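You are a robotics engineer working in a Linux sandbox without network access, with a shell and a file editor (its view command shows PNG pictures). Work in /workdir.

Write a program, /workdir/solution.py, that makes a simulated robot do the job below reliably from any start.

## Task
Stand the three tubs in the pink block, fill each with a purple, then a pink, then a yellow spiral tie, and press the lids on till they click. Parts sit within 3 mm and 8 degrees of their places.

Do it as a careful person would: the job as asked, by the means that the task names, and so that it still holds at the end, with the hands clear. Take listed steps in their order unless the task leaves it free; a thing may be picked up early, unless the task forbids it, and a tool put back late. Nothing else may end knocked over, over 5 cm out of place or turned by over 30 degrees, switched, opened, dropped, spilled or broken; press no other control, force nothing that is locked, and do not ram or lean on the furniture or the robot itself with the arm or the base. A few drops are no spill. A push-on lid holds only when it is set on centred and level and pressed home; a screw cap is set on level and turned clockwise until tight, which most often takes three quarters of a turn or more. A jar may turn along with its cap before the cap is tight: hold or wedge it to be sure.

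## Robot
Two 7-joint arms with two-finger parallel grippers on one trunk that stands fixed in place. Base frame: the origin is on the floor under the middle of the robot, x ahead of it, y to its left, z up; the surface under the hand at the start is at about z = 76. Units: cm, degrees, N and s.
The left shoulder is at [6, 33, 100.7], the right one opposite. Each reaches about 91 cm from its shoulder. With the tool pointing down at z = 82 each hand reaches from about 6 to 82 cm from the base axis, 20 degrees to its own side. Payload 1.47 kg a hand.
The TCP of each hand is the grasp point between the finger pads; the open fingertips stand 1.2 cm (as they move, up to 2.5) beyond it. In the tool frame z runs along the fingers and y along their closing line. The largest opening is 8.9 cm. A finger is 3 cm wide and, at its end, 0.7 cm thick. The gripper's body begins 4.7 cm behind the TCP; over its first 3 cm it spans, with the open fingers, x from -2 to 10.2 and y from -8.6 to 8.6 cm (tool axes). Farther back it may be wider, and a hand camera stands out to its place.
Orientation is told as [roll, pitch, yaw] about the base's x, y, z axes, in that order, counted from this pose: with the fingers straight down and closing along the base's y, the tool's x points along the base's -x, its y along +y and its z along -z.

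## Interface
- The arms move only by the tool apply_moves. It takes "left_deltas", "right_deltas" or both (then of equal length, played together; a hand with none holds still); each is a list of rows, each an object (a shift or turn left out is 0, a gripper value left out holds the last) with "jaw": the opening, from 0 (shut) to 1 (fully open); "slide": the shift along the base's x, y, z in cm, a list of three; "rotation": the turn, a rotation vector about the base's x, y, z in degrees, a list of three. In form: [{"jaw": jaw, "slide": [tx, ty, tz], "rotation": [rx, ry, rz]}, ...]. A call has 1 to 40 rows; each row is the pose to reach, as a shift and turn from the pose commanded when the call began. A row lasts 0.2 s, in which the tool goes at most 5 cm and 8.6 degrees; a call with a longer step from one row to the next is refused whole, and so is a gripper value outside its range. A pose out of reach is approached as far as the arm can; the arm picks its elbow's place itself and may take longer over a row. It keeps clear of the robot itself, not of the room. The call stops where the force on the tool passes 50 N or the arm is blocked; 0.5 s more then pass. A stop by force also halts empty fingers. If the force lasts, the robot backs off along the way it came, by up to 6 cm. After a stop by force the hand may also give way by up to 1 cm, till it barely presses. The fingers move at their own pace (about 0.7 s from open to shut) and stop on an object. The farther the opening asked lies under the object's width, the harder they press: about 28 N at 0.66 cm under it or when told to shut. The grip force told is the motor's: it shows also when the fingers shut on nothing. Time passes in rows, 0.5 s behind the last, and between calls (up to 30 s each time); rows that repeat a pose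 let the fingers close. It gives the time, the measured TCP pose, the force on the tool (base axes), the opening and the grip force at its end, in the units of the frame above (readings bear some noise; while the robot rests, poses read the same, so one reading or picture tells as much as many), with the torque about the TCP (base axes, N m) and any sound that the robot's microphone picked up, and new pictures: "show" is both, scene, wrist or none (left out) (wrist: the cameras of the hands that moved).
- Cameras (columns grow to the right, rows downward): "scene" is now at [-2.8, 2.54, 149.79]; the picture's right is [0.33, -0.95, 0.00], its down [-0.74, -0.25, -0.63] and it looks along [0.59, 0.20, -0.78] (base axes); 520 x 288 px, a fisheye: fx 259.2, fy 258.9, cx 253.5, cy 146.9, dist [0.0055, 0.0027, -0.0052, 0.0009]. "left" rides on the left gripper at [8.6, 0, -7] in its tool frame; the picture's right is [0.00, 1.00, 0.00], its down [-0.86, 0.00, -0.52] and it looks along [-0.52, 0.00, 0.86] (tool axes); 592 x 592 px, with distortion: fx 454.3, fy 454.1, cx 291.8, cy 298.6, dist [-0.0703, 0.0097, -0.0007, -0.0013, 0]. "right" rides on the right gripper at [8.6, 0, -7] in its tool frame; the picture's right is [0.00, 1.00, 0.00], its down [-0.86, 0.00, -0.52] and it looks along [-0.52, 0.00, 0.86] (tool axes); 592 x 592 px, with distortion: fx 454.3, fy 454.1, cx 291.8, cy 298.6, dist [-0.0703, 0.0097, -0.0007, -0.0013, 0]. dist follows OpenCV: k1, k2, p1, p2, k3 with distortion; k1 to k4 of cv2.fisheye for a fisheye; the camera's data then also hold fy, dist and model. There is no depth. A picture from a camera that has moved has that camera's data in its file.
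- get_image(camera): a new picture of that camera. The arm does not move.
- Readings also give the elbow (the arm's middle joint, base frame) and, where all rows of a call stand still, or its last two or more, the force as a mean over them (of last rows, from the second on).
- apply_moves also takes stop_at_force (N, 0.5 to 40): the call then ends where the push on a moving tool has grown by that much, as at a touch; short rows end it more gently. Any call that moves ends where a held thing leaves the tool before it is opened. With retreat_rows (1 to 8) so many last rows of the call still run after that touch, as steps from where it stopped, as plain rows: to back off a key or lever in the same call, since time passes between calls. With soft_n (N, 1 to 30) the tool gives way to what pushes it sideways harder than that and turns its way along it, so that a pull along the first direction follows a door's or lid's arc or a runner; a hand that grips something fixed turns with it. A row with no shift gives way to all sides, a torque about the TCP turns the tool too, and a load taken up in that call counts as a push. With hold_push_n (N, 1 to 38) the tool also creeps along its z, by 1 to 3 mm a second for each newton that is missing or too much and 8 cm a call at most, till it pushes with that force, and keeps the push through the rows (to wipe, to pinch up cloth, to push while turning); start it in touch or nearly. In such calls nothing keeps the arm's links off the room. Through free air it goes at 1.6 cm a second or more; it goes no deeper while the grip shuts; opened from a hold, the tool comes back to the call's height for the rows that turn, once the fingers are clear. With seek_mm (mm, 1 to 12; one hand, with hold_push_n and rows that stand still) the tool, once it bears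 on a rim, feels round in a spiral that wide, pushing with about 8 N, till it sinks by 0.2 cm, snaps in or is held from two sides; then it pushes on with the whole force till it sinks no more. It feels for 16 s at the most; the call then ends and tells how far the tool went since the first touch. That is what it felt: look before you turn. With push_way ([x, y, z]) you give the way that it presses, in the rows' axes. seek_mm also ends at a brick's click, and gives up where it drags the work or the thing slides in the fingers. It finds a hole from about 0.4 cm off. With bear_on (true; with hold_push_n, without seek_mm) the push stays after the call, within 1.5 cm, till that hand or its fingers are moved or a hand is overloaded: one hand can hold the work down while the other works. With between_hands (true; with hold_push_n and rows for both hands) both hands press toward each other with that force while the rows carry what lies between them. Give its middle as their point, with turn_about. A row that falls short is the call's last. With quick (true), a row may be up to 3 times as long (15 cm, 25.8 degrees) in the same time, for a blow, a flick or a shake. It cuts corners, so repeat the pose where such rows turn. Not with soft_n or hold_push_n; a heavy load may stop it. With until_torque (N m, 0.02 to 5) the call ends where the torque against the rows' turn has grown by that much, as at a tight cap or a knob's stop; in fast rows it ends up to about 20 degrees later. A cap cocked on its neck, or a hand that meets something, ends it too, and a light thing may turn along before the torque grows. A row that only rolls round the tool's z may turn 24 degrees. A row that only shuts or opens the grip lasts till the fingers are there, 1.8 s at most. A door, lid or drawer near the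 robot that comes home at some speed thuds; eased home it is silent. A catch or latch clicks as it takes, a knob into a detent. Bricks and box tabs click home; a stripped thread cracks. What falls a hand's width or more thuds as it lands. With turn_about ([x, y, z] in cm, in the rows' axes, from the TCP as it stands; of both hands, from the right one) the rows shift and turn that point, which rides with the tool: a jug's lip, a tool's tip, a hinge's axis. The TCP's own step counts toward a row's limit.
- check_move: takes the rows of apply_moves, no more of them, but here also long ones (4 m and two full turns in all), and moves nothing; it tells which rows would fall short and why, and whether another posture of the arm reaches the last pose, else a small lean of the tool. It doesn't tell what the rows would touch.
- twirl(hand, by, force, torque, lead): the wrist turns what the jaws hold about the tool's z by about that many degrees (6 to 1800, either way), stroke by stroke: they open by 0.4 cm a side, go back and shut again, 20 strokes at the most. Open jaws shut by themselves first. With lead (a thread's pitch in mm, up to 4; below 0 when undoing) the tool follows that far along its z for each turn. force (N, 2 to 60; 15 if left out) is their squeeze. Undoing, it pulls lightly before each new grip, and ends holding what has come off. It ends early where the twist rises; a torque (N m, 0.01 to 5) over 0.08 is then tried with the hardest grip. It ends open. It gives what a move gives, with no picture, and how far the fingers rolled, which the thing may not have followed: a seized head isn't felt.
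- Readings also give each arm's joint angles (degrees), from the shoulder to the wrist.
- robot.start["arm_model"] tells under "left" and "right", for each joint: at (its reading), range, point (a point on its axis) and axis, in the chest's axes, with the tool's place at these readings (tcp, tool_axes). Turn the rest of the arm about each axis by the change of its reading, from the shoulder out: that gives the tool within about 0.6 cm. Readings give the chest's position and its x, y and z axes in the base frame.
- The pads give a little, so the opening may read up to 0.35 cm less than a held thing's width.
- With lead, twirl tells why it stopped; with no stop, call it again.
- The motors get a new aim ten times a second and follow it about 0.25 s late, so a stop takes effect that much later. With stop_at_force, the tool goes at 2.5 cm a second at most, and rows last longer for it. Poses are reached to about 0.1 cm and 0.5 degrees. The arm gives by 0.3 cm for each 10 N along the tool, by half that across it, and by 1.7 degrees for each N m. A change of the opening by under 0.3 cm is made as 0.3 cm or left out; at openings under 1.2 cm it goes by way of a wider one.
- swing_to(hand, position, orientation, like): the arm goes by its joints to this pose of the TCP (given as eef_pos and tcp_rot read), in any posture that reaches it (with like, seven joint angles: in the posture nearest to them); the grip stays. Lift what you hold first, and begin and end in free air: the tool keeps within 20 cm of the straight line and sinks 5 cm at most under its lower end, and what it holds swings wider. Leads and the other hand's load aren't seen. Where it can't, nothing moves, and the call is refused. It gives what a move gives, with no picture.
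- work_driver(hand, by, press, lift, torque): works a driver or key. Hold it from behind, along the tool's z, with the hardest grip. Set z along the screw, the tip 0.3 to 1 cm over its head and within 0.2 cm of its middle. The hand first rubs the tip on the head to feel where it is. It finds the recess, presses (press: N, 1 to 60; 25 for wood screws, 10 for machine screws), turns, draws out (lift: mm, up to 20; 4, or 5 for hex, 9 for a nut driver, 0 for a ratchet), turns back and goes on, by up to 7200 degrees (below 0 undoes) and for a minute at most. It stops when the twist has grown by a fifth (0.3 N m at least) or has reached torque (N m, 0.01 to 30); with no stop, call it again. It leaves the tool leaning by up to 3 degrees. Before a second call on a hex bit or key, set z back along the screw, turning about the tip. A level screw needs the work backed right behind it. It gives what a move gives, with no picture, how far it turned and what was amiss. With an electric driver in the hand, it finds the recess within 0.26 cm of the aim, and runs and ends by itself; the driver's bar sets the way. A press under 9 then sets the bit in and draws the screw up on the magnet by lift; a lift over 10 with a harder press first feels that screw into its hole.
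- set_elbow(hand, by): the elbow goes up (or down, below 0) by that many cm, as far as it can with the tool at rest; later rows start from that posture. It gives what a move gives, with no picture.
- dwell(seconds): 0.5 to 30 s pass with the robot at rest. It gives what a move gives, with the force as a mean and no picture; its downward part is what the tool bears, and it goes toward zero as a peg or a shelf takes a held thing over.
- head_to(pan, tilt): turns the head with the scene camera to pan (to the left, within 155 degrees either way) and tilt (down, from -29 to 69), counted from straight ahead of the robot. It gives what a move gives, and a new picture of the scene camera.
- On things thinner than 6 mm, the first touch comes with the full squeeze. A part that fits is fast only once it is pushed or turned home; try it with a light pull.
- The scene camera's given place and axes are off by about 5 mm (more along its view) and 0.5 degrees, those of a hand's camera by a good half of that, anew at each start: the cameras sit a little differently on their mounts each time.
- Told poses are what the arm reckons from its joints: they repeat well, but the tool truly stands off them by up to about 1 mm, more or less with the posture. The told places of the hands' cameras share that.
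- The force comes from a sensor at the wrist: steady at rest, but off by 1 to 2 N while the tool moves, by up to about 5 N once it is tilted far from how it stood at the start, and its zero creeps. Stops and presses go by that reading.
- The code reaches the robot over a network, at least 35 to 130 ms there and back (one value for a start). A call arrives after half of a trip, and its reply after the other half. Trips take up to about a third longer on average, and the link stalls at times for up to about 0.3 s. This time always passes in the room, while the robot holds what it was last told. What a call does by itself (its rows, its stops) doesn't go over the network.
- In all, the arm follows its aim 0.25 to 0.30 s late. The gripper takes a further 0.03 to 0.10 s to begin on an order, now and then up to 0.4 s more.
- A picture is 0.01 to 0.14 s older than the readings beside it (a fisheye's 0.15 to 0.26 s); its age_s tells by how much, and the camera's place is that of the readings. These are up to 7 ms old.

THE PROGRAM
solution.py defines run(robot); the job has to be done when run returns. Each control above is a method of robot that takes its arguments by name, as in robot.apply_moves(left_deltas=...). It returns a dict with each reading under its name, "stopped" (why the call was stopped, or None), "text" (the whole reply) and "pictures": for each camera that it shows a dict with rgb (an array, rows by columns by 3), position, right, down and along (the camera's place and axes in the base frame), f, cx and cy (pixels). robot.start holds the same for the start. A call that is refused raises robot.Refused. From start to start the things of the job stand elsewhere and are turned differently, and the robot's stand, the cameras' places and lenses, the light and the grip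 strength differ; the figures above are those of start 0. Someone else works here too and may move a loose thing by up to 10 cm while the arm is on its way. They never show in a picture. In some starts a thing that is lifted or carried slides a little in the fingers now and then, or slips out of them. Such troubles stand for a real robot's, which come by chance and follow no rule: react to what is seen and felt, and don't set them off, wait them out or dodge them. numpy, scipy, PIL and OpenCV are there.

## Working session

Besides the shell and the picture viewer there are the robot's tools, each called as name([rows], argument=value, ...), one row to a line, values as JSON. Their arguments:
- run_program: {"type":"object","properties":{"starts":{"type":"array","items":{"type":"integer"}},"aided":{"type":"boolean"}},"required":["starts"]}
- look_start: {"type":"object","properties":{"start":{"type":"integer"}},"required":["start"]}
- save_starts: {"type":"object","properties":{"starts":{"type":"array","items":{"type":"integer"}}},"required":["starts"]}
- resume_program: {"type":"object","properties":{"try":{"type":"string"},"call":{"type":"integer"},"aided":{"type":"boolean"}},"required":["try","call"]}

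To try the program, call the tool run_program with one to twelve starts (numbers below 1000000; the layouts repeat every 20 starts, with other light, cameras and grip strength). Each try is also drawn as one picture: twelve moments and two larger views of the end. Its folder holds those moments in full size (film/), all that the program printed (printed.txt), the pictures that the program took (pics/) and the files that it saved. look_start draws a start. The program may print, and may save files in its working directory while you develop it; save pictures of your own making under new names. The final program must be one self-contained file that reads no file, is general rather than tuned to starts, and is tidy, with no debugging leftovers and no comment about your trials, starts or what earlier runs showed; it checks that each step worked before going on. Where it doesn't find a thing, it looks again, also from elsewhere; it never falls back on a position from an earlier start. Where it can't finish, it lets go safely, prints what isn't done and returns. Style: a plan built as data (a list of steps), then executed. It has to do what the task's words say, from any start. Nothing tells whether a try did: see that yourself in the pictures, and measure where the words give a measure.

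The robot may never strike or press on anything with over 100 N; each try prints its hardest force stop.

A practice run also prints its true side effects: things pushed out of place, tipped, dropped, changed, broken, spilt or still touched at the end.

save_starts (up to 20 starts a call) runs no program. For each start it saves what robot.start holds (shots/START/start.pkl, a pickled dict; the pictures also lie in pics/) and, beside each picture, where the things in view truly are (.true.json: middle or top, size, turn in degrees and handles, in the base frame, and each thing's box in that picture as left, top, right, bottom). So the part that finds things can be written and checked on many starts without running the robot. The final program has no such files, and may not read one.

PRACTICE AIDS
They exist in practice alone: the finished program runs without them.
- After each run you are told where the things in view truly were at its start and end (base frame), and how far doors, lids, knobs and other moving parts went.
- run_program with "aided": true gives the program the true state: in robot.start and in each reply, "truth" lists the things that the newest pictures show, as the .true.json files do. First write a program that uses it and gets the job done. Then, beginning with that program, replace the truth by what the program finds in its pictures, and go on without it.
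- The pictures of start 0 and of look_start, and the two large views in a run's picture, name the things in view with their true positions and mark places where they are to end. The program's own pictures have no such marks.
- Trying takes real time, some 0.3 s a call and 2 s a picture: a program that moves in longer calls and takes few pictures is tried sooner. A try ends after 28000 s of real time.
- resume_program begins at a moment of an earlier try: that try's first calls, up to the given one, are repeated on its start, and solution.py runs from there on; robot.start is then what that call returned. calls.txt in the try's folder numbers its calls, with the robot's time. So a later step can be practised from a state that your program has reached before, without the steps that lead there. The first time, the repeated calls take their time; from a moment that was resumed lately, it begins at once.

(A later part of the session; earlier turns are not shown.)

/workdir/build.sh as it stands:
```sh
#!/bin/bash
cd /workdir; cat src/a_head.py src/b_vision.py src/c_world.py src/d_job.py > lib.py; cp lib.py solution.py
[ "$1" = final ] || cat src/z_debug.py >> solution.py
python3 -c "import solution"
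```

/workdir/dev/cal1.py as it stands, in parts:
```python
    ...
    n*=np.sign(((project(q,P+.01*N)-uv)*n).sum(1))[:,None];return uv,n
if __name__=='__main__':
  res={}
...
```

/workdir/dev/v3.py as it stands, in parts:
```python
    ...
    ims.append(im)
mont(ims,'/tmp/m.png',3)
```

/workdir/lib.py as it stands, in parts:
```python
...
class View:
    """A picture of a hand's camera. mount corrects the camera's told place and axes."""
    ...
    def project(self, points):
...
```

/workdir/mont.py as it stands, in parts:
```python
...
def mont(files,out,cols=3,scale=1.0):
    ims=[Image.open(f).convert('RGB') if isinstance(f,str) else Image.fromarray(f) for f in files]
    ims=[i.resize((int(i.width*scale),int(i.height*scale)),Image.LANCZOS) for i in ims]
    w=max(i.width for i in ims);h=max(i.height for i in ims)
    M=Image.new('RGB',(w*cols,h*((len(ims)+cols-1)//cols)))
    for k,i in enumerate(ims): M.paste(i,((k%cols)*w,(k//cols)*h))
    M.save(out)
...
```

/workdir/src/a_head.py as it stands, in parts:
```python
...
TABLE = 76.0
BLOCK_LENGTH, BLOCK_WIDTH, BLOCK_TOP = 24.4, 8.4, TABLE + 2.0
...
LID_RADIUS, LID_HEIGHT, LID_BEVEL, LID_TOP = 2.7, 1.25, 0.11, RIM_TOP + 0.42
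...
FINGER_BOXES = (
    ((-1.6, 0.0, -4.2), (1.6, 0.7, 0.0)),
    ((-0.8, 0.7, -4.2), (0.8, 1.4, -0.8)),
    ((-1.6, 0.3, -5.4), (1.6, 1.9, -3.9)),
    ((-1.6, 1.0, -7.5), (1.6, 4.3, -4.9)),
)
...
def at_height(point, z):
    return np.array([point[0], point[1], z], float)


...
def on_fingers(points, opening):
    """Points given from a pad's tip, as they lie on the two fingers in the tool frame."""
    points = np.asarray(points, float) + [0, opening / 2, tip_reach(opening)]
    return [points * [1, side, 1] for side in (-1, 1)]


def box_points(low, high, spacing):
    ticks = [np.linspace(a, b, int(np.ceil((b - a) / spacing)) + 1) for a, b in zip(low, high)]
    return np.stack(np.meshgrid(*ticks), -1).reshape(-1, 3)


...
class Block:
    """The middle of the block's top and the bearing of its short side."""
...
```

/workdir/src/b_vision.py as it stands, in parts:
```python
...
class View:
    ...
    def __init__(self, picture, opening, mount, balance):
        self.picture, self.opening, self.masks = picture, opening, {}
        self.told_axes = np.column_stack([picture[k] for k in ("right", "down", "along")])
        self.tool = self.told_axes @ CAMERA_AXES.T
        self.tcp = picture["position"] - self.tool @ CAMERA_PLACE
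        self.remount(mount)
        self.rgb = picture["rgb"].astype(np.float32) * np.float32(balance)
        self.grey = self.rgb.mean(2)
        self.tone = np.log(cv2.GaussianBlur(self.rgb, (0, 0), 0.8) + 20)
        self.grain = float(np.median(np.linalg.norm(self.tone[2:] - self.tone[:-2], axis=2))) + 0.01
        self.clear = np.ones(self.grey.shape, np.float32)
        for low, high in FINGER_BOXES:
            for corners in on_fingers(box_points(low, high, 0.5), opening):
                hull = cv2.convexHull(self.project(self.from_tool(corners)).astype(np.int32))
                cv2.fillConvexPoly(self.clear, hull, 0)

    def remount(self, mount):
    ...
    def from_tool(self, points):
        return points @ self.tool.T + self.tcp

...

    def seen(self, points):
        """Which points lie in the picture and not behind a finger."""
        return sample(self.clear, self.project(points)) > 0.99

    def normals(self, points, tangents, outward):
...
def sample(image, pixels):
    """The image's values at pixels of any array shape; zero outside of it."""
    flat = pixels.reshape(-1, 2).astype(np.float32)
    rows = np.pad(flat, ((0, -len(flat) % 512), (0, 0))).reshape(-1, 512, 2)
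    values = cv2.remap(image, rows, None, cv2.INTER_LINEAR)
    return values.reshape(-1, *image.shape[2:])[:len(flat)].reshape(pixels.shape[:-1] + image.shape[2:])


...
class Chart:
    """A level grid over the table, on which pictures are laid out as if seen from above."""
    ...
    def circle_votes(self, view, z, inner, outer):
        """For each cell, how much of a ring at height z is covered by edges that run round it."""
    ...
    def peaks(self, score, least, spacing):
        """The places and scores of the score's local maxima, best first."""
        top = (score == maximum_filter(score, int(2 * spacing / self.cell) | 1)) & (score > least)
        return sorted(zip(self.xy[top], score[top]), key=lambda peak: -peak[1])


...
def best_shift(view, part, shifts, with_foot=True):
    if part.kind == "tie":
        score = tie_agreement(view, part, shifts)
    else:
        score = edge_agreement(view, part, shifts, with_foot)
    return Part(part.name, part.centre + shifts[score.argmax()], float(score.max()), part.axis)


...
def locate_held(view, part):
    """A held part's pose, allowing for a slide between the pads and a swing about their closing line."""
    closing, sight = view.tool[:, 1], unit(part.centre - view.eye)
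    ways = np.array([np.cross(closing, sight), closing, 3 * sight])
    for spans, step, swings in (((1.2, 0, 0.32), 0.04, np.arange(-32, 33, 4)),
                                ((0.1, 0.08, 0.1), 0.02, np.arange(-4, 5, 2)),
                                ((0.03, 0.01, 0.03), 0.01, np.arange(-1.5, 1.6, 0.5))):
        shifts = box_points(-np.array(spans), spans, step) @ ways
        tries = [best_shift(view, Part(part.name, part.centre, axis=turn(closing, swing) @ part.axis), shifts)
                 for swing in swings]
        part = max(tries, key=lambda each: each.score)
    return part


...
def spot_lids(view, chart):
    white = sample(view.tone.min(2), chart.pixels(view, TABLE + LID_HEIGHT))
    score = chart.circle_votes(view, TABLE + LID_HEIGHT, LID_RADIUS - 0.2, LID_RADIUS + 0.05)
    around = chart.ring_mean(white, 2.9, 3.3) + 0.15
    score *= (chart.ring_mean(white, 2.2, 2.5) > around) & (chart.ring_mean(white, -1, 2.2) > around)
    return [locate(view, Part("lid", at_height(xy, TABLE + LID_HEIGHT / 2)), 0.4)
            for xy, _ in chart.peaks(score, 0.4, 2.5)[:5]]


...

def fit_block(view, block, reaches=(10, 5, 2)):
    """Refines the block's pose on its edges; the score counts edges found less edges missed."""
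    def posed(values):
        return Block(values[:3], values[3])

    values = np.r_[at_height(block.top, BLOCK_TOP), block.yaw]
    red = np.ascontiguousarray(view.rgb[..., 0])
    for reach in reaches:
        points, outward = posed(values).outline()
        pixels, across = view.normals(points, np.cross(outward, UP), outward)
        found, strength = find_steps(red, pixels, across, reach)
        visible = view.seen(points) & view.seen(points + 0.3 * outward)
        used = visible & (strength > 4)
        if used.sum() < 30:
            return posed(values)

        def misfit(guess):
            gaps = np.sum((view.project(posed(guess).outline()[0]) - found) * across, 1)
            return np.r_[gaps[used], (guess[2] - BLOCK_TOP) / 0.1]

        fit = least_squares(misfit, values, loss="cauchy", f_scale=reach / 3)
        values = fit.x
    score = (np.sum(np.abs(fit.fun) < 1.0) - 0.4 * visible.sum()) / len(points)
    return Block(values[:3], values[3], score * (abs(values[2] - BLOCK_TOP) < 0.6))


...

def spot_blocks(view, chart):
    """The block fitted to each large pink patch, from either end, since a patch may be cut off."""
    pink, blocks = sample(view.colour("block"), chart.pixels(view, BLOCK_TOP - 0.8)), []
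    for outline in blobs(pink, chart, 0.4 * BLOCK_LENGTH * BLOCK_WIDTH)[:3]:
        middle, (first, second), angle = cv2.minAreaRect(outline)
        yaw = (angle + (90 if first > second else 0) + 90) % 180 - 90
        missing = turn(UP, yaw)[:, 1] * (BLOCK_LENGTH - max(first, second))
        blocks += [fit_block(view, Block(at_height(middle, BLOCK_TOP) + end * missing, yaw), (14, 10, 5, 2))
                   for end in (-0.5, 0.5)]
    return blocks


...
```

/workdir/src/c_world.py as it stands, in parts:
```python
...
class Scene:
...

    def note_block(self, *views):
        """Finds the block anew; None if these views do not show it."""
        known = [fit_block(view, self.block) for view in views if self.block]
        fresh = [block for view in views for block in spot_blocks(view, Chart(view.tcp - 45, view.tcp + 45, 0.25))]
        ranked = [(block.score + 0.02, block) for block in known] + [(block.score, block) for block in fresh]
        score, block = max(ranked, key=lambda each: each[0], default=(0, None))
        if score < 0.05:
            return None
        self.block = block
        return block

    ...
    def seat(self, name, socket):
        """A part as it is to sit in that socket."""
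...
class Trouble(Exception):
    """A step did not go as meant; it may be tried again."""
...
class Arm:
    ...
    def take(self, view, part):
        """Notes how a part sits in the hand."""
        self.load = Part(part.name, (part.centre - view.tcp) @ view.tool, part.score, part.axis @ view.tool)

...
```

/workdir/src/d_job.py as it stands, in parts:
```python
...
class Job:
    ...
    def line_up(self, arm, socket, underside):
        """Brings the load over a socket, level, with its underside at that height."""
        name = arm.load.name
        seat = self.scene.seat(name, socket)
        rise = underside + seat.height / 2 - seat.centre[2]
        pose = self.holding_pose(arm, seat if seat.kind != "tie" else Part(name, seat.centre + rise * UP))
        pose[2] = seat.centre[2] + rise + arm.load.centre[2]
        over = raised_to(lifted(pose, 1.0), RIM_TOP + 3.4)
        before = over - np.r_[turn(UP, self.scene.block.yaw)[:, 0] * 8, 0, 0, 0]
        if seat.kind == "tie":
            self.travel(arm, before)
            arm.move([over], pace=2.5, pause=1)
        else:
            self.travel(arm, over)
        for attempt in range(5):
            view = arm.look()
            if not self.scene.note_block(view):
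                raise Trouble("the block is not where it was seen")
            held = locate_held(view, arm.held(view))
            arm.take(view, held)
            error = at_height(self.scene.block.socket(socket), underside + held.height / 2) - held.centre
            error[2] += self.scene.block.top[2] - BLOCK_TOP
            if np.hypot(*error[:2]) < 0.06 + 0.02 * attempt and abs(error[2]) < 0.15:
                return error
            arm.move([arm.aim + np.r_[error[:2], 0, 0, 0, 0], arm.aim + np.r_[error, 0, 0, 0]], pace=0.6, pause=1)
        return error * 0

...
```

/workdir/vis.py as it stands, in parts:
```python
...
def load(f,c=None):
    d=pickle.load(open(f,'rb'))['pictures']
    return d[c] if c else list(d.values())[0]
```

```bash
cd /workdir && cat > dev/rv.py <<'E'
import sys; sys.path.insert(0,'/workdir')
from lib import *
import pickle,glob
np.set_printoptions(precision=2,suppress=True,linewidth=170)
def ld(run,n):
    f=glob.glob(f'/workdir/runs/{run}*/v{n:04d}.pkl')[0] if not isinstance(n,str) else n
    d=pickle.load(open(f,'rb')); return View(d['pic'],d['opening'],d['mount'],d['balance']),d
def draw(im,v,pts,c=(0,255,0),S=1):
    for p in v.project(pts): cv2.circle(im,(int(round((p[0]+.5)*S*16-8)),int(round((p[1]+.5)*S*16-8))),16,c,-1,cv2.LINE_AA,4)
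def show(run,ns,out='/tmp/m.png',cols=3,scale=0.75):
    from mont import mont
    ims=[]
    for n in ns:
        im=ld(run,n)[1]['pic']['rgb'].copy(); cv2.putText(im,str(n),(5,25),0,0.9,(255,255,0),2); ims.append(im)
    mont(ims,out,cols,scale)
if __name__=='__main__':
    ns=[int(a) for a in sys.argv[2:]]; show(sys.argv[1],ns,cols=min(len(ns),3) if len(ns)<7 else 4,scale=0.75 if len(ns)<7 else 0.55)
E
python3 dev/rv.py 009 286 299 135 95 129 260; ls runs/009_start0/v02[4-7]*
```

```text
runs/009_start0/v0240.pkl
runs/009_start0/v0243.pkl
runs/009_start0/v0246.pkl
runs/009_start0/v0248.pkl
runs/009_start0/v0253.pkl
runs/009_start0/v0255.pkl
runs/009_start0/v0259.pkl
runs/009_start0/v0265.pkl
runs/009_start0/v0267.pkl
runs/009_start0/v0270.pkl
runs/009_start0/v0272.pkl
runs/009_start0/v0274.pkl
runs/009_start0/v0276.pkl
runs/009_start0/v0279.pklTraceback (most recent call last):
  File "/workdir/dev/rv.py", line 17, in <module>
    ns=[int(a) for a in sys.argv[2:]]; show(sys.argv[1],ns,cols=min(len(ns),3) if len(ns)<7 else 4,scale=0.75 if len(ns)<7 else 0.55)
                                       ~~~~^^^^^^^^^^^^^^^^^^^^^^^^^^^^^^^^^^^^^^^^^^^^^^^^^^^^^^^^^^^^^^^^^^^^^^^^^^^^^^^^^^^^^^^^^^
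  File "/workdir/dev/rv.py", line 14, in show
    im=ld(run,n)[1]['pic']['rgb'].copy(); cv2.putText(im,str(n),(5,25),0,0.9,(255,255,0),2); ims.append(im)
       ~~^^^^^^^
  File "/workdir/dev/rv.py", line 6, in ld
    f=glob.glob(f'/workdir/runs/{run}*/v{n:04d}.pkl')[0] if not isinstance(n,str) else n
      ~~~~~~~~~~~~~~~~~~~~~~~~~~~~~~~~~~~~~~~~~~~~~~~^^^
IndexError: list index out of range
```

```bash
cd /workdir && python3 dev/rv.py 009 286 299 135 95 255 259
```

```text
(no output)
```

View /tmp/m.png

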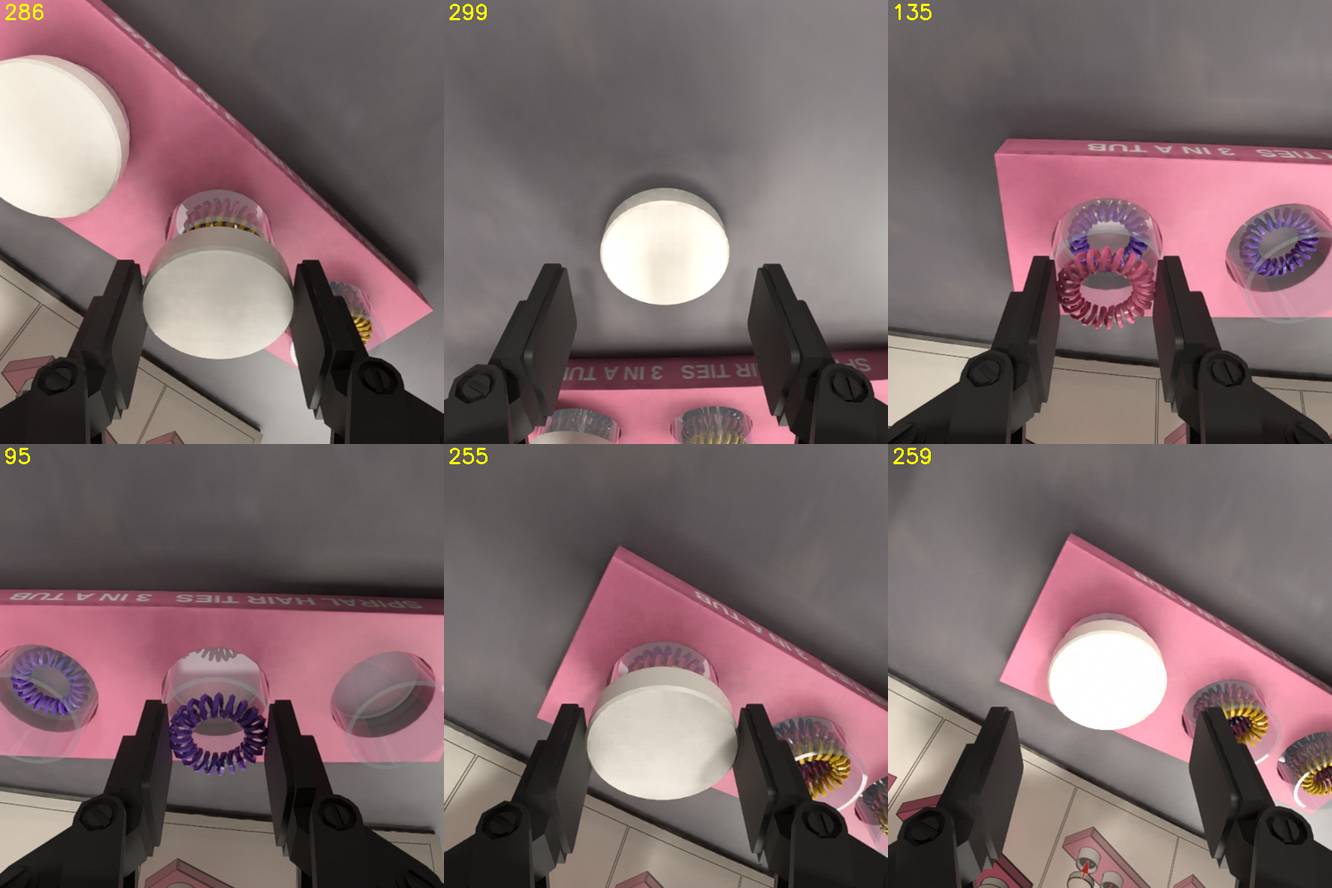

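```bash
cd /workdir && cat > /tmp/a.py <<'E'
import sys; sys.path.insert(0,'/workdir/dev')
from rv import *
v,d=ld('009',299)
height = v.eye[2] - TABLE
middle = v.eye + v.axes[:, 2] * height * 0.95
chart = Chart(middle - 0.8 * height, middle + 0.8 * height, min(0.1, height / 300))
print(chart.cell, spot_lids(v,chart))
sc=chart.circle_votes(v, TABLE + LID_HEIGHT, LID_RADIUS - 0.2, LID_RADIUS + 0.05); print(chart.peaks(sc,0.1,2.5))
for n in (281,297,279,248):
    v,d=ld('009',n)
    height = v.eye[2] - TABLE
    middle = v.eye + v.axes[:, 2] * height * 0.95
    for cell in (min(0.1, height / 300),0.1):
        chart = Chart(middle - 0.8 * height, middle + 0.8 * height, cell)
        sc=chart.circle_votes(v, TABLE + LID_HEIGHT, LID_RADIUS - 0.2, LID_RADIUS + 0.05); print(n,cell,chart.peaks(sc,0.1,2.5)[:2])
print(d['truth'][0])
E
python3 /tmp/a.py; sed -n '/close_tub\|fetch ( lid 2/,/fetch ( lid 1/p' runs/009_start0/log.txt | cut -c1-190 | head -40
```

```text
0.04185134814938318 []
[(array([47.18, 17.  ]), np.float64(0.37573989398673613)), (array([50.4 , 16.33]), np.float64(0.1726722197457222)), (array([54.92, 16.58]), np.float64(0.11163893720702517))]
281 0.04185096466515205 [(array([34.28, 20.62]), np.float64(0.43108129148748614))]
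281 0.1 [(array([34.21, 20.66]), np.float64(0.5836223947436816)), (array([32.41, 25.56]), np.float64(0.10934944985185024))]
297 0.05911810466658622 [(array([47.16, 17.02]), np.float64(0.47073852408492733)), (array([59.87, 18.56]), np.float64(0.2620319825005797))]
297 0.1 [(array([47.21, 16.98]), np.float64(0.5898187725711492)), (array([60.41, 19.08]), np.float64(0.29199897108533446))]
279 0.05898427656185641 [(array([34.26, 20.64]), np.float64(0.4862767271512237)), (array([40.69, 19.63]), np.float64(0.117590756288879))]
279 0.1 [(array([34.22, 20.68]), np.float64(0.609015870760838)), (array([40.72, 19.68]), np.float64(0.14390598974964988))]
248 0.04191704456470025 [(array([35.49,  7.82]), np.float64(0.4113739499398261)), (array([35.95,  1.99]), np.float64(0.1015573949709305))]
248 0.1 [(array([35.46,  7.83]), np.float64(0.6117100881396627)), (array([35.76,  2.03]), np.float64(0.13800314023172183))]
{'name': 'counter display block', 'centre': [59.4, 19.1, 77.0], 'size': [24.4, 8.4, 2.0], 'yaw': -92.0, 'tilt': 0, 'foot_top_z': [76.0, 78.0]}
[243 335.6] >> fetch ( lid 2)
[243 335.6] choose -> <lid [35.52  7.81 76.62] s0.90 t0.0 err[ 0.02 -0.09  0.03] ttilt 0>
[243 335.6] >> pick ( left <lid [35.52  7.81 76.62] s0.90 t0.0 err[ 0.02 -0.09  0.03] ttilt 0>)
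[244 335.6]    check every row is in reach
[245 338.3]    mv l 8 [35.49, 7.89, 86.43] [-0.1, 0.0, -2.5] F [0.2, 0.1, -0.4] o 6.51 0.1 q [  44   -7   -4  143    0   44 -142]  
[246 338.3] pic left
[246 338.3] find_again -> <lid [35.58  7.85 76.62] s0.92 t0.0 err[ 0.08 -0.05  0.03] ttilt 0>
[247 340.3]    mv l 4 [35.55, 7.94, 81.26] [-0.1, 0.1, -2.5] F [0.1, -0.3, -0.1] o 6.51 0.1 q [  44    1   -4  145    0   34 -142]  
[248 340.3] pic left
[248 340.3] find_again -> <lid [35.55  7.84 76.62] s0.91 t0.0 err[ 0.05 -0.06  0.03] ttilt 0>
[249 342.8]    mv l 7 [35.59, 7.92, 78.43] [-0.1, 0.1, -2.5] F [0.0, 0.0, 0.1] o 6.51 0.1 q [  44    5   -3  146    1   29 -143]  
[250 344.0]    mv l 2 [35.59, 7.94, 78.47] [-0.1, 0.0, -2.5] F [-0.4, -0.2, -0.2] o 5.48 15.9 q [  44    5   -3  146    1   29 -143]  
[251 345.0]    mv l 2 [35.55, 7.96, 79.92] [-0.1, 0.0, -2.5] F [-0.2, -0.1, -0.4] o 5.48 16.0 q [  44    3   -3  146    0   32 -143]  
[251 345.0] >> line_up ( left 2 80.45)
[252 347.9]    mv l 11 [59.23, 11.33, 83.94] [-0.2, -0.3, 27.8] F [-0.1, -0.2, -0.3] o 5.48 15.4 q [  35   28  -14  101    9   51 -136]  
[253 347.9] pic left
[253 347.9] note_block -> <block [59.43 19.09 78.  ] -1.7 s0.07>
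[253 347.9] locate_held -> <lid [59.3  11.31 82.06] s0.83 t0.6 err[ 0.1   0.01 -0.04] ttilt 0>
[254 350.1]    mv l 4 [59.14, 11.32, 82.98] [-0.1, 0.2, 27.8] F [0.1, -0.4, -0.3] o 5.48 16.0 q [  34   30  -14  101    9   50 -136]  
[255 350.1] pic left
[255 350.1] note_block -> <block [59.44 19.08 77.97] -1.7 s0.06>
[255 350.1] locate_held -> <lid [59.2  11.28 81.07] s0.85 t0.7 err[ 0.2  -0.02 -0.03] ttilt 0>
[255 350.1] line_up -> [ 0.01 -0.   -0.03]
[256 352.8]    mv l 8 [59.17, 11.34, 82.0] [-0.1, 0.2, 27.8] F [0.1, -0.4, 0.5] o 5.48 15.9 q [  34   30  -14  102    9   49 -136] stopped in row 8 (left hand): the force on the tool changed
[257 354.0]    mv l 2 [59.08, 11.31, 81.98] [-0.1, 0.2, 27.8] F [0.1, -0.4, -0.2] o 6.32 0.0 q [  34   30  -14  102    9   49 -136]  
[258 355.5]    mv l 4 [59.13, 11.27, 86.13] [-0.1, 0.2, 27.8] F [-0.2, -0.1, -0.4] o 6.32 0.1 q [  34   27  -14  100    8   54 -135]  
[259 355.5] pic left
[259 355.5] note_block -> <block [59.42 19.09 77.96] -1.7 s0.18>
[259 355.5] inspect -> (0.85 0.08)
[260 357.4]    mv l 4 [59.15, 11.2, 84.1] [-0.1, -0.2, 27.8] F [-0.2, -0.3, -0.1] o 2.39 0.0 q [  34   28  -13  101    8   51 -135]  
[261 360.4]    mv l 12 [59.33, 11.1, 83.04] [-0.3, -0.3, 27.8] F [-5.4, 1.4, 18.5] o 2.48 1.8 q [  33   30  -13  101    8   50 -135]  snap
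[262 361.8]    mv l 4 [59.15, 11.24, 87.11] [-0.1, -0.2, 27.8] F [0.0, -0.1, -0.1] o 2.39 0.0 q [  33   26  -13  100    6   55 -134]  
[262 361.8] >> fetch ( lid 1)
```

```bash
cd /workdir && python3 - <<'E'
p='src/b_vision.py'; s=open(p).read()
s=s.replace('''        for low, high in FINGER_BOXES:
            for corners in on_fingers(box_points(low, high, 0.5), opening):
                hull = cv2.convexHull(self.project(self.from_tool(corners)).astype(np.int32))
                cv2.fillConvexPoly(self.clear, hull, 0)
''','''        self.clear = self.clear_of(self.from_tool(points) for box in FINGER_BOXES
                                   for points in on_fingers(box_points(*box, 0.5), opening))
''')
s=s.replace('''    def seen(self, points):
        """Which points lie in the picture and not behind a finger."""
        return sample(self.clear, self.project(points)) > 0.99
''','''    def clear_of(self, bodies):
        """An image that is 1 where neither a finger nor one of these convex bodies is."""
        clear = self.clear.copy()
        for points in bodies:
            cv2.fillConvexPoly(clear, cv2.convexHull(self.project(points).astype(np.int32)), 0)
        return clear

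    def seen(self, points, parts=()):
        """Which points lie in the picture and not behind a finger or one of these parts."""
        return sample(self.clear_of(part.hull() for part in parts), self.project(points)) > 0.99
''')
s=s.replace('def fit_block(view, block, reaches=(10, 5, 2)):','def fit_block(view, block, covers, reaches=(10, 5, 2)):')
s=s.replace('visible = view.seen(points) & view.seen(points + 0.3 * outward)','visible = view.seen(points, covers) & view.seen(points + 0.3 * outward, covers)')
s=s.replace('def spot_blocks(view, chart):','def spot_blocks(view, chart, covers):')
s=s.replace('''        blocks += [fit_block(view, Block(at_height(middle, BLOCK_TOP) + end * missing, yaw), (14, 10, 5, 2))
                   for end in (-0.5, 0.5)]''','''        for end in (-0.5, 0.5):
            guess = Block(at_height(middle, BLOCK_TOP) + end * missing, yaw)
            blocks.append(fit_block(view, guess, covers, (14, 10, 5, 2)))''')
s=s.replace("for xy, _ in chart.peaks(score, 0.4, 2.5)[:5]]","for xy, _ in chart.peaks(score, 0.3, 2.5)[:5]]")
s=s.replace('''    closing, sight = view.tool[:, 1]''','''    if part.kind == "tie":
        return best_shift(view, part, box_points((-1, -0.06, 0), (1, 0.06, 0), 0.02) @ view.tool.T)
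    closing, sight = view.tool[:, 1]''')
open(p,'w').write(s)
p='src/c_world.py'; s=open(p).read()
s=s.replace('''    def note_block(self, *views):
        """Finds the block anew; None if these views do not show it."""
        known = [fit_block(view, self.block) for view in views if self.block]
        fresh = [block for view in views for block in spot_blocks(view, Chart(view.tcp - 45, view.tcp + 45, 0.25))]
''','''    def note_block(self, *views, held=None):
        """Finds the block anew; None if these views do not show it."""
        covers = [self.seat(name, socket) for name, socket in self.fitted if name == "lid"] + [held] * bool(held)
        known = [fit_block(view, self.block, covers) for view in views if self.block]
        fresh = [block for view in views
                 for block in spot_blocks(view, Chart(view.tcp - 45, view.tcp + 45, 0.25), covers)]
''')
s=s.replace("middle + 0.8 * height, min(0.1, height / 300))","middle + 0.8 * height)")
open(p,'w').write(s)
p='src/d_job.py'; s=open(p).read()
s=s.replace('''            if not self.scene.note_block(view):
                raise Trouble("the block is not where it was seen")
            held = locate_held(view, arm.held(view))
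            arm.take(view, held)
''','''            held = locate_held(view, arm.held(view))
            arm.take(view, held)
            if not self.scene.note_block(view, held=held):
                raise Trouble("the block is not where it was seen")
''')
open(p,'w').write(s)
E
./build.sh
```

```text
(no output)
```

run_program(starts=[1,2,4,7], aided=true)

```text
start 1: the program ran to its end; ended at 116 s after 154 calls; force stops 0; side effects: none; picture: runs/010_start1/film.png
truly, at the start (base frame, cm): counter display block middle [55.7, 14.2, 77.0], turned -88.0 degrees; tie tub middle [40.5, 28.8, 77.8], turned 19.0 degrees; spiral hair tie middle [48.3, 40.0, 76.9], turned 91.0 degrees; spiral hair tie middle [47.2, -8.3, 76.9], turned 104.0 degrees; tie tub middle [45.1, 15.3, 77.8], turned -45.0 degrees; spiral hair tie middle [37.1, -12.7, 76.9], turned 127.0 degrees; spiral hair tie middle [41.6, 41.5, 76.9], turned 148.0 degrees; spiral hair tie middle [47.9, -15.1, 76.9], turned 161.0 degrees; tie tub middle [71.8, -12.3, 77.8], turned 10.0 degrees; spiral hair tie middle [51.7, 46.0, 76.9], turned 171.0 degrees; spiral hair tie middle [41.7, -17.8, 76.9], turned -176.0 degrees; spiral hair tie middle [40.5, -6.8, 76.9], turned -159.0 degrees; tub lid middle [31.0, 27.4, 76.6], turned -69.0 degrees; tub lid middle [30.8, 13.8, 76.6], turned 75.0 degrees; tub lid middle [34.7, 5.7, 76.6], turned -85.0 degrees; second spiral tie basin middle [42.9, -12.2, 79.0], turned -93.0 degrees
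truly, at the end (base frame, cm): counter display block middle [55.7, 14.2, 77.0], turned -88.0 degrees; tie tub middle [55.4, 22.0, 78.4], turned 5.0 degrees; spiral hair tie middle [48.3, 40.0, 76.9], turned 91.0 degrees; spiral hair tie middle [47.2, -8.3, 76.9], turned 104.0 degrees; tie tub middle [55.7, 14.1, 78.4], turned -21.0 degrees; spiral hair tie middle [37.1, -12.7, 76.9], turned 127.0 degrees; spiral hair tie middle [47.9, -15.1, 76.9], turned 161.0 degrees; tie tub middle [55.9, 6.4, 78.4], turned 82.0 degrees; spiral hair tie middle [41.7, -17.8, 76.9], turned -176.0 degrees; spiral hair tie middle [40.5, -6.8, 76.9], turned -159.0 degrees; tub lid middle [31.0, 27.4, 76.6], turned -69.0 degrees; tub lid middle [30.8, 13.8, 76.6], turned 75.0 degrees; tub lid middle [34.7, 5.7, 76.6], turned -85.0 degrees; first spiral tie basin middle [45.9, 45.3, 79.0], turned -89.0 degrees
purple 2 it is out of reach
purple 2 it is out of reach
purple 2 it is out of reach
not done purple 2

start 2: the program crashed; ended at 357 s after 281 calls; force stops 0; side effects: tub lid is still touched; picture: runs/010_start2/film.png
truly, at the start (base frame, cm): counter display block middle [55.1, 15.0, 77.0], turned -98.0 degrees; tie tub middle [41.9, 27.2, 77.8], turned 104.0 degrees; spiral hair tie middle [46.7, 41.3, 76.9], turned 80.0 degrees; spiral hair tie middle [53.3, -8.4, 76.9], turned 113.0 degrees; tie tub middle [43.1, 18.9, 77.8], turned -70.0 degrees; spiral hair tie middle [44.1, -14.4, 76.9], turned 136.0 degrees; spiral hair tie middle [55.1, -15.0, 76.9], turned 170.0 degrees; tie tub middle [43.1, 7.0, 77.8], turned 121.0 degrees; spiral hair tie middle [51.2, 46.4, 76.9], turned 160.0 degrees; spiral hair tie middle [49.4, -18.7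, 76.9], turned -167.0 degrees; spiral hair tie middle [46.5, -8.1, 76.9], turned -150.0 degrees; tub lid middle [32.5, 24.8, 76.6], turned -134.0 degrees; tub lid middle [32.7, 15.2, 76.6], turned 82.0 degrees; tub lid middle [31.4, 6.2, 76.6], turned -67.0 degrees; second spiral tie basin middle [49.7, -12.9, 79.0], turned -84.0 degrees; first spiral tie basin middle [45.4, 46.9, 79.0], turned -100.0 degrees
truly, at the end (base frame, cm): counter display block middle [55.1, 15.0, 77.0], turned -98.0 degrees; tie tub middle [56.2, 22.7, 78.4], turned 97.0 degrees; spiral hair tie middle [55.0, 15.1, 77.5], turned -39.0 degrees; spiral hair tie middle [55.1, 15.1, 78.4], turned 69.0 degrees; spiral hair tie middle [56.2, 22.8, 79.3], turned 53.0 degrees; tie tub middle [55.0, 15.0, 78.4], turned -49.0 degrees; spiral hair tie middle [53.9, 7.3, 77.5], turned 105.0 degrees; spiral hair tie middle [56.2, 22.8, 78.4], turned 109.0 degrees; tie tub middle [53.9, 7.2, 78.4], turned 124.0 degrees; spiral hair tie middle [56.2, 22.7, 77.5], turned 133.0 degrees; spiral hair tie middle [55.0, 15.2, 79.3], turned 89.0 degrees; tub lid middle [32.5, 24.8, 76.6], turned -134.0 degrees; tub lid middle [53.6, 7.2, 83.4], turned 112.0 degrees; tub lid middle [53.9, 7.2, 80.1], turned -36.0 degrees; second spiral tie basin middle [49.7, -12.9, 79.0], turned -84.0 degrees; leaflet middle [78.3, 16.6, 89.3], turned -102.0 degrees
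lid 2 stopped in row 4 (left hand): the held thing left the tool; the commanded pose is now the measured one
lid 2 the left hand fell short
Traceback (most recent call last):
  File "solution.py", line 1013, in run
    action(job, name, socket)
    ~~~~~~^^^^^^^^^^^^^^^^^^^
  File "solution.py", line 975, in close_tub
    error = self.line_up(arm, socket, RIM_TOP + 0.25)
  File "solution.py", line 1050, in g
    try: r = f(*a, **k)
             ~^^^^^^^^^
  File "solution.py", line 1050, in g
    try: r = f(*a, **k)
             ~^^^^^^^^^
  File "solution.py", line 940, in line_up
    arm.move([arm.aim + np.r_[error[:2], 0, 0, 0, 0], arm.aim + np.r_[error, 0, 0, 0]], pace=0.6, pause=1)
    ~~~~~~~~^^^^^^^^^^^^^^^^^^^^^^^^^^^^^^^^^^^^^^^^^^^^^^^^^^^^^^^^^^^^^^^^^^^^^^^^^^^^^^^^^^^^^^^^^^^^^^
  File "solution.py", line 719, in move
    raise Trouble(stopped or f"the {self.side} hand fell short")
<run_path>.Trouble: the left hand fell short

During handling of the above exception, another exception occurred:

Traceback (most recent call last):
  File "solution.py", line 1082, in run
    try: _run(_Spy(robot))
         ~~~~^^^^^^^^^^^^^
  File "solution.py", line 1017, in run
    job.back_off()
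    ~~~~~~~~~~~~^^
  File "solution.py", line 1050, in g
    try: r = f(*a, **k)
             ~^^^^^^^^^
  File "solution.py", line 995, in back_off
    arm.move([raised_to(arm.aim, 86)], pace=1.5)
    ~~~~~~~~^^^^^^^^^^^^^^^^^^^^^^^^^^^^^^^^^^^^
  File "solution.py", line 719, in move
    raise Trouble(stopped or f"the {self.side} hand fell short")
<run_path>.Trouble: the left hand fell short

start 4: the program ran to its end; ended at 186 s after 218 calls; force stops 0; side effects: none; picture: runs/010_start4/film.png
truly, at the start (base frame, cm): counter display block middle [54.8, 19.6, 77.0], turned -91.0 degrees; tie tub middle [45.1, 25.3, 77.8], turned 125.0 degrees; spiral hair tie middle [48.1, 42.4, 76.9], turned 88.0 degrees; spiral hair tie middle [49.1, -7.2, 76.9], turned 98.0 degrees; tie tub middle [34.1, 14.3, 77.8], turned -64.0 degrees; spiral hair tie middle [38.6, -10.6, 76.9], turned 121.0 degrees; spiral hair tie middle [41.5, 44.1, 76.9], turned 145.0 degrees; spiral hair tie middle [49.2, -14.0, 76.9], turned 155.0 degrees; tie tub middle [42.6, 15.8, 77.8], turned 81.0 degrees; spiral hair tie middle [51.8, 48.1, 76.9], turned 168.0 degrees; spiral hair tie middle [42.7, -16.1, 76.9], turned 178.0 degrees; spiral hair tie middle [42.6, -5.1, 76.9], turned -165.0 degrees; tub lid middle [35.8, 25.3, 76.6], turned -54.0 degrees; tub lid middle [26.3, 35.0, 76.6], turned 178.0 degrees; tub lid middle [25.7, 14.7, 76.6], turned 9.0 degrees; second spiral tie basin middle [44.4, -10.6, 79.0], turned -99.0 degrees
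truly, at the end (base frame, cm): counter display block middle [54.8, 19.6, 77.0], turned -91.0 degrees; tie tub middle [55.0, 27.4, 78.4], turned 146.0 degrees; spiral hair tie middle [54.8, 19.5, 77.5], turned -24.0 degrees; spiral hair tie middle [49.1, -7.2, 76.8], turned 98.0 degrees; tie tub middle [54.5, 11.8, 78.4], turned -69.0 degrees; spiral hair tie middle [54.6, 11.8, 77.5], turned 101.0 degrees; spiral hair tie middle [49.2, -14.0, 76.8], turned 155.0 degrees; tie tub middle [54.7, 19.6, 78.4], turned 107.0 degrees; spiral hair tie middle [54.9, 27.5, 77.5], turned 141.0 degrees; spiral hair tie middle [42.7, -16.1, 76.8], turned 178.0 degrees; spiral hair tie middle [42.6, -5.1, 76.8], turned -165.0 degrees; tub lid middle [35.8, 25.3, 76.6], turned -54.0 degrees; tub lid middle [26.3, 35.0, 76.6], turned 178.0 degrees; tub lid middle [25.7, 14.7, 76.6], turned 9.0 degrees; first spiral tie basin middle [46.0, 47.8, 79.0], turned -92.0 degrees
tub 2 it is no longer where it was seen
tub 0 it is no longer where it was seen
pink 2 it is out of reach
pink 2 it is out of reach
pink 2 it is out of reach
not done pink 2

start 7: the program crashed; ended at 392 s after 285 calls; force stops 0; side effects: tub lid is still touched; picture: runs/010_start7/film.png
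truly, at the start (base frame, cm): counter display block middle [58.1, 17.9, 77.0], turned -84.0 degrees; tie tub middle [45.2, 28.2, 77.8], turned 40.0 degrees; spiral hair tie middle [48.6, 43.3, 76.9], turned 77.0 degrees; spiral hair tie middle [53.3, -13.4, 76.9], turned 106.0 degrees; tie tub middle [48.1, 15.9, 77.8], turned -105.0 degrees; spiral hair tie middle [43.4, -18.2, 76.9], turned 129.0 degrees; spiral hair tie middle [54.2, -20.1, 76.9], turned 163.0 degrees; tie tub middle [66.1, -3.7, 77.8], turned 39.0 degrees; spiral hair tie middle [48.1, -23.1, 76.9], turned -174.0 degrees; spiral hair tie middle [46.6, -12.2, 76.9], turned -157.0 degrees; tub lid middle [37.3, 19.6, 76.6], turned 145.0 degrees; tub lid middle [46.4, 4.8, 76.6], turned 84.0 degrees; tub lid middle [37.2, 8.6, 76.6], turned -23.0 degrees; second spiral tie basin middle [49.1, -17.4, 79.0], turned -91.0 degrees; leaflet middle [75.4, 25.6, 89.3], turned -88.0 degrees; first spiral tie basin middle [47.6, 49.0, 79.0], turned -103.0 degrees
truly, at the end (base frame, cm): counter display block middle [58.1, 17.9, 77.0], turned -84.0 degrees; tie tub middle [57.2, 25.7, 78.4], turned 63.0 degrees; spiral hair tie middle [58.0, 18.0, 77.5], turned -20.0 degrees; spiral hair tie middle [58.1, 17.9, 78.4], turned 72.0 degrees; spiral hair tie middle [57.3, 25.7, 79.3], turned 51.0 degrees; tie tub middle [58.0, 17.9, 78.4], turned -83.0 degrees; spiral hair tie middle [59.0, 10.2, 77.5], turned 128.0 degrees; spiral hair tie middle [57.3, 25.7, 78.4], turned 110.0 degrees; tie tub middle [58.8, 10.2, 78.4], turned 40.0 degrees; spiral hair tie middle [57.3, 25.6, 77.5], turned -13.0 degrees; spiral hair tie middle [58.1, 17.9, 79.3], turned 95.0 degrees; tub lid middle [37.3, 19.6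, 76.6], turned 145.0 degrees; tub lid middle [58.8, 10.2, 80.0], turned 115.0 degrees; tub lid middle [59.0, 10.5, 83.9], turned 8.0 degrees; leaflet middle [75.4, 25.6, 89.3], turned -88.0 degrees; second spiral tie basin middle [49.1, -17.4, 79.0], turned -91.0 degrees
lid 2 stopped in row 2 (left hand): the held thing left the tool; the commanded pose is now the measured one
lid 2 the lid caught on the rim
lid 2 the left hand fell short
Traceback (most recent call last):
  File "solution.py", line 1013, in run
    action(job, name, socket)
    ~~~~~~^^^^^^^^^^^^^^^^^^^
  File "solution.py", line 975, in close_tub
    error = self.line_up(arm, socket, RIM_TOP + 0.25)
  File "solution.py", line 1050, in g
    try: r = f(*a, **k)
             ~^^^^^^^^^
  File "solution.py", line 1050, in g
    try: r = f(*a, **k)
             ~^^^^^^^^^
  File "solution.py", line 940, in line_up
    arm.move([arm.aim + np.r_[error[:2], 0, 0, 0, 0], arm.aim + np.r_[error, 0, 0, 0]], pace=0.6, pause=1)
    ~~~~~~~~^^^^^^^^^^^^^^^^^^^^^^^^^^^^^^^^^^^^^^^^^^^^^^^^^^^^^^^^^^^^^^^^^^^^^^^^^^^^^^^^^^^^^^^^^^^^^^
  File "solution.py", line 719, in move
    raise Trouble(stopped or f"the {self.side} hand fell short")
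<run_path>.Trouble: the left hand fell short

During handling of the above exception, another exception occurred:

Traceback (most recent call last):
  File "solution.py", line 1082, in run
    try: _run(_Spy(robot))
         ~~~~^^^^^^^^^^^^^
  File "solution.py", line 1017, in run
    job.back_off()
    ~~~~~~~~~~~~^^
  File "solution.py", line 1050, in g
    try: r = f(*a, **k)
             ~^^^^^^^^^
  File "solution.py", line 995, in back_off
    arm.move([raised_to(arm.aim, 86)], pace=1.5)
    ~~~~~~~~^^^^^^^^^^^^^^^^^^^^^^^^^^^^^^^^^^^^
  File "solution.py", line 719, in move
    raise Trouble(stopped or f"the {self.side} hand fell short")
<run_path>.Trouble: the left hand fell short
```

```bash
cd /workdir; for d in runs/010*; do echo $d; tail -1 $d/log.txt; done
```

```text
runs/010_start1
[154 115.7] wall 265 cpu 21
runs/010_start2
[281 356.6] wall 669 cpu 47
runs/010_start4
[218 186.3] wall 395 cpu 29
runs/010_start7
[285 391.6] wall 723 cpu 45
```

```bash
cd /workdir && for s in 1 4; do grep "check left" runs/010_start$s/log.txt | cut -c1-230 | sed -n '1p;5p;12p'; grep "mv l" runs/010_start$s/log.txt | tail -3 | cut -c1-150; done;  for s in 2 7; do echo; grep -B5 -A16 "mv.*held thing left" runs/010_start$s/log.txt | grep -v '!!\|pic' | cut -c1-170; done
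```

```text
[67 98.2]    check left hand would fall short: row 2, 3 (row 2: joint 1 at its end (1 is at the shoulder); short by 0.4 cm and 0.0 degrees; another posture of the arm reaches the last pose)
[71 98.2]    check left hand would fall short: row 2, 3 (row 2: joint 1 at its end (1 is at the shoulder); short by 0.3 cm and 0.0 degrees; another posture of the arm reaches the last pose)
[78 98.2]    check left hand would fall short: row 3 (row 3: joint 1 at its end (1 is at the shoulder); short by 5.0 cm and 0.0 degrees; another posture of the arm reaches the last pose)
[151 111.5]    mv l 1 [55.36, 22.16, 93.99] [0.0, 0.0, 25.7] F [0.1, 0.2, -0.2] o 8.87 0.1 q [ 123  -33  -98  110  -36   70 -117]  
[152 112.5]    mv l 2 [55.36, 22.16, 93.99] [0.0, 0.0, 25.7] F [0.0, 0.1, -0.3] o 8.87 0.1 q [ 123  -33  -98  110  -36   70 -117]  
[154 115.7]    mv l 9 [31.98, 51.98, 112.03] [-0.3, -0.1, 55.1] F [0.3, 0.1, -0.3] o 8.87 0.0 q [  47  -56  -43  116  -37  108 -119]  
[113 144.8]    check left hand would fall short: row 4, 5 (row 4: joint 7 at its end (1 is at the shoulder); short by 3.4 cm and 146.0 degrees; another posture of the arm reaches the last pose)
[133 164.5]    check left hand would fall short: row 2, 3 (row 2: joint 1 at its end (1 is at the shoulder); short by 5.0 cm and 7.0 degrees; another posture of the arm reaches the last pose)
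[140 164.5]    check left hand would fall short: row 2, 3 (row 2: joint 1 at its end (1 is at the shoulder); short by 4.7 cm and 1.0 degrees; another posture of the arm reaches the last pose)
[215 182.2]    mv l 1 [55.01, 27.47, 93.99] [-0.4, 0.1, 7.7] F [-0.4, 0.1, 0.1] o 8.87 0.0 q [ 114  -52  -85  110  -52   81 -129]  
[216 183.3]    mv l 2 [55.01, 27.47, 93.99] [-0.4, 0.1, 7.7] F [-0.4, 0.1, -0.1] o 8.87 0.0 q [ 114  -52  -85  110  -52   81 -129]  
[218 186.3]    mv l 8 [31.95, 52.0, 112.01] [-0.5, 0.2, 55.1] F [-0.4, 0.2, 0.0] o 8.87 0.0 q [  53  -61  -43  115  -40  112 -114]  

[257 328.6] note_block -> <block [55.   15.08 78.03] -8.2 s0.20>
[257 328.6] inspect -> (0.83 0.02)
[258 330.3]    mv l 4 [53.83, 7.32, 84.07] [0.2, 0.2, 22.0] F [0.0, 0.2, 0.2] o 2.39 0.1 q [  -8   29   40  108  -23   52 -114]  
[259 333.3]    mv l 12 [54.06, 7.15, 83.18] [0.2, -0.1, 22.0] F [-6.0, 4.2, 24.2] o 2.55 4.1 q [  -7   30   40  108  -24   51 -113]  
[260 334.5]    mv l 4 [53.8, 7.4, 86.12] [0.2, 0.1, 22.0] F [-0.1, 0.1, -0.2] o 2.39 0.0 q [  -9   26   42  108  -21   54 -115] stopped in row 4 (left hand): the held thi
[260 334.5] >> back_off ()
[261 335.3]    mv l 1 [53.8, 7.4, 86.11] [0.2, 0.2, 22.1] F [0.2, 0.0, -0.1] o 2.39 0.0 q [  -9   26   42  108  -21   54 -115]  
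[262 336.5]    mv l 3 [53.76, 7.38, 94.0] [0.1, 0.1, 22.0] F [0.0, 0.2, -0.1] o 8.89 0.1 q [ -11   20   45  102  -16   64 -119]  
[263 336.5] >> fetch ( lid 2)
[263 336.5] choose -> <lid [32.68 15.32 76.62] s0.86 t0.0 err[-0.02  0.12  0.03] ttilt 0>
[264 336.5]    check every row is in reach
[265 339.0]    mv l 6 [32.66, 15.39, 86.42] [0.1, -0.2, -7.5] F [-0.1, 0.2, 0.1] o 6.47 0.0 q [  -6  -26   41  155   23   48 -172]  
[266 339.0] find_again -> <lid [32.69 15.29 76.62] s0.88 t0.0 err[-0.01  0.09  0.03] ttilt 0>
[267 340.7]    mv l 4 [32.75, 15.17, 81.23] [0.1, -0.1, -7.5] F [0.0, 0.1, 0.2] o 6.47 0.1 q [  -5  -15   41  158   17   34 -166]  
[268 340.7] find_again -> <lid [32.73 15.31 76.62] s0.89 t0.0 err[0.03 0.11 0.03] ttilt 0>
[269 342.9]    mv l 7 [32.79, 15.21, 78.5] [0.1, -0.1, -7.5] F [0.1, 0.1, 0.1] o 6.47 0.0 q [  -8   -8   44  159   11   27 -162]  
[270 344.1]    mv l 2 [32.8, 15.21, 78.5] [0.1, -0.1, -7.5] F [0.0, -0.1, 0.2] o 5.49 17.2 q [  -8   -8   44  159   11   27 -162]  

[238 332.8] note_block -> <block [58.04 17.94 77.97] 6.2 s0.20>
[238 332.8] inspect -> (0.85 0.07)
[239 334.6]    mv l 4 [58.83, 10.16, 84.03] [-0.1, 0.1, 34.6] F [-0.1, -0.5, 0.2] o 2.44 0.1 q [  -9   34   38  100  -25   55 -106]  
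[240 338.3]    mv l 12 [59.03, 10.01, 83.02] [0.0, -0.1, 34.6] F [-6.3, 2.2, 19.7] o 2.44 3.9 q [  -8   35   37   99  -26   54 -106]  snap
[241 339.4]    mv l 4 [58.83, 10.15, 84.07] [0.0, -0.1, 34.6] F [-0.8, -0.7, 0.1] o 2.4 0.1 q [  -8   34   38  100  -25   55 -106] stopped in row 2 (left hand): the held 
[241 339.4] >> back_off ()
[242 340.4]    mv l 2 [58.83, 10.16, 86.03] [0.0, -0.1, 34.6] F [-0.8, -0.6, 0.0] o 2.4 0.0 q [  -9   32   39   99  -24   57 -107]  
[243 341.7]    mv l 3 [58.79, 10.15, 94.02] [-0.1, -0.1, 34.6] F [-0.3, -0.6, 0.1] o 8.88 0.0 q [ -10   27   41   93  -19   67 -110]  
[244 341.7] >> fetch ( lid 2)
[244 341.7] choose -> <lid [37.17  8.7  76.62] s0.87 t0.0 err[-0.03  0.1   0.03] ttilt 0>
[245 341.7]    check every row is in reach
[246 344.4]    mv l 6 [37.16, 8.73, 86.4] [0.1, -0.1, 8.2] F [-0.4, -0.7, 0.1] o 6.48 0.0 q [ -15   -9   53  141   10   44 -141]  
[247 344.4] find_again -> <lid [37.21  8.71 76.62] s0.89 t0.0 err[0.01 0.11 0.03] ttilt 0>
[248 346.2]    mv l 4 [37.18, 8.63, 81.29] [0.1, 0.0, 8.3] F [-0.5, -0.7, 0.2] o 6.48 0.0 q [ -17    3   54  144   -5   35 -130]  
[249 346.2] find_again -> <lid [37.21  8.72 76.62] s0.83 t0.0 err[0.01 0.12 0.03] ttilt 0>
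[250 348.6]    mv l 7 [37.22, 8.65, 78.39] [0.1, 0.0, 8.3] F [-0.5, -0.7, 0.2] o 6.48 0.1 q [ -14   10   50  144  -16   30 -122]  
[251 349.8]    mv l 2 [37.21, 8.66, 78.39] [0.1, 0.0, 8.3] F [-0.6, -0.7, 0.2] o 5.44 13.5 q [ -14   10   50  144  -16   30 -122]  
```

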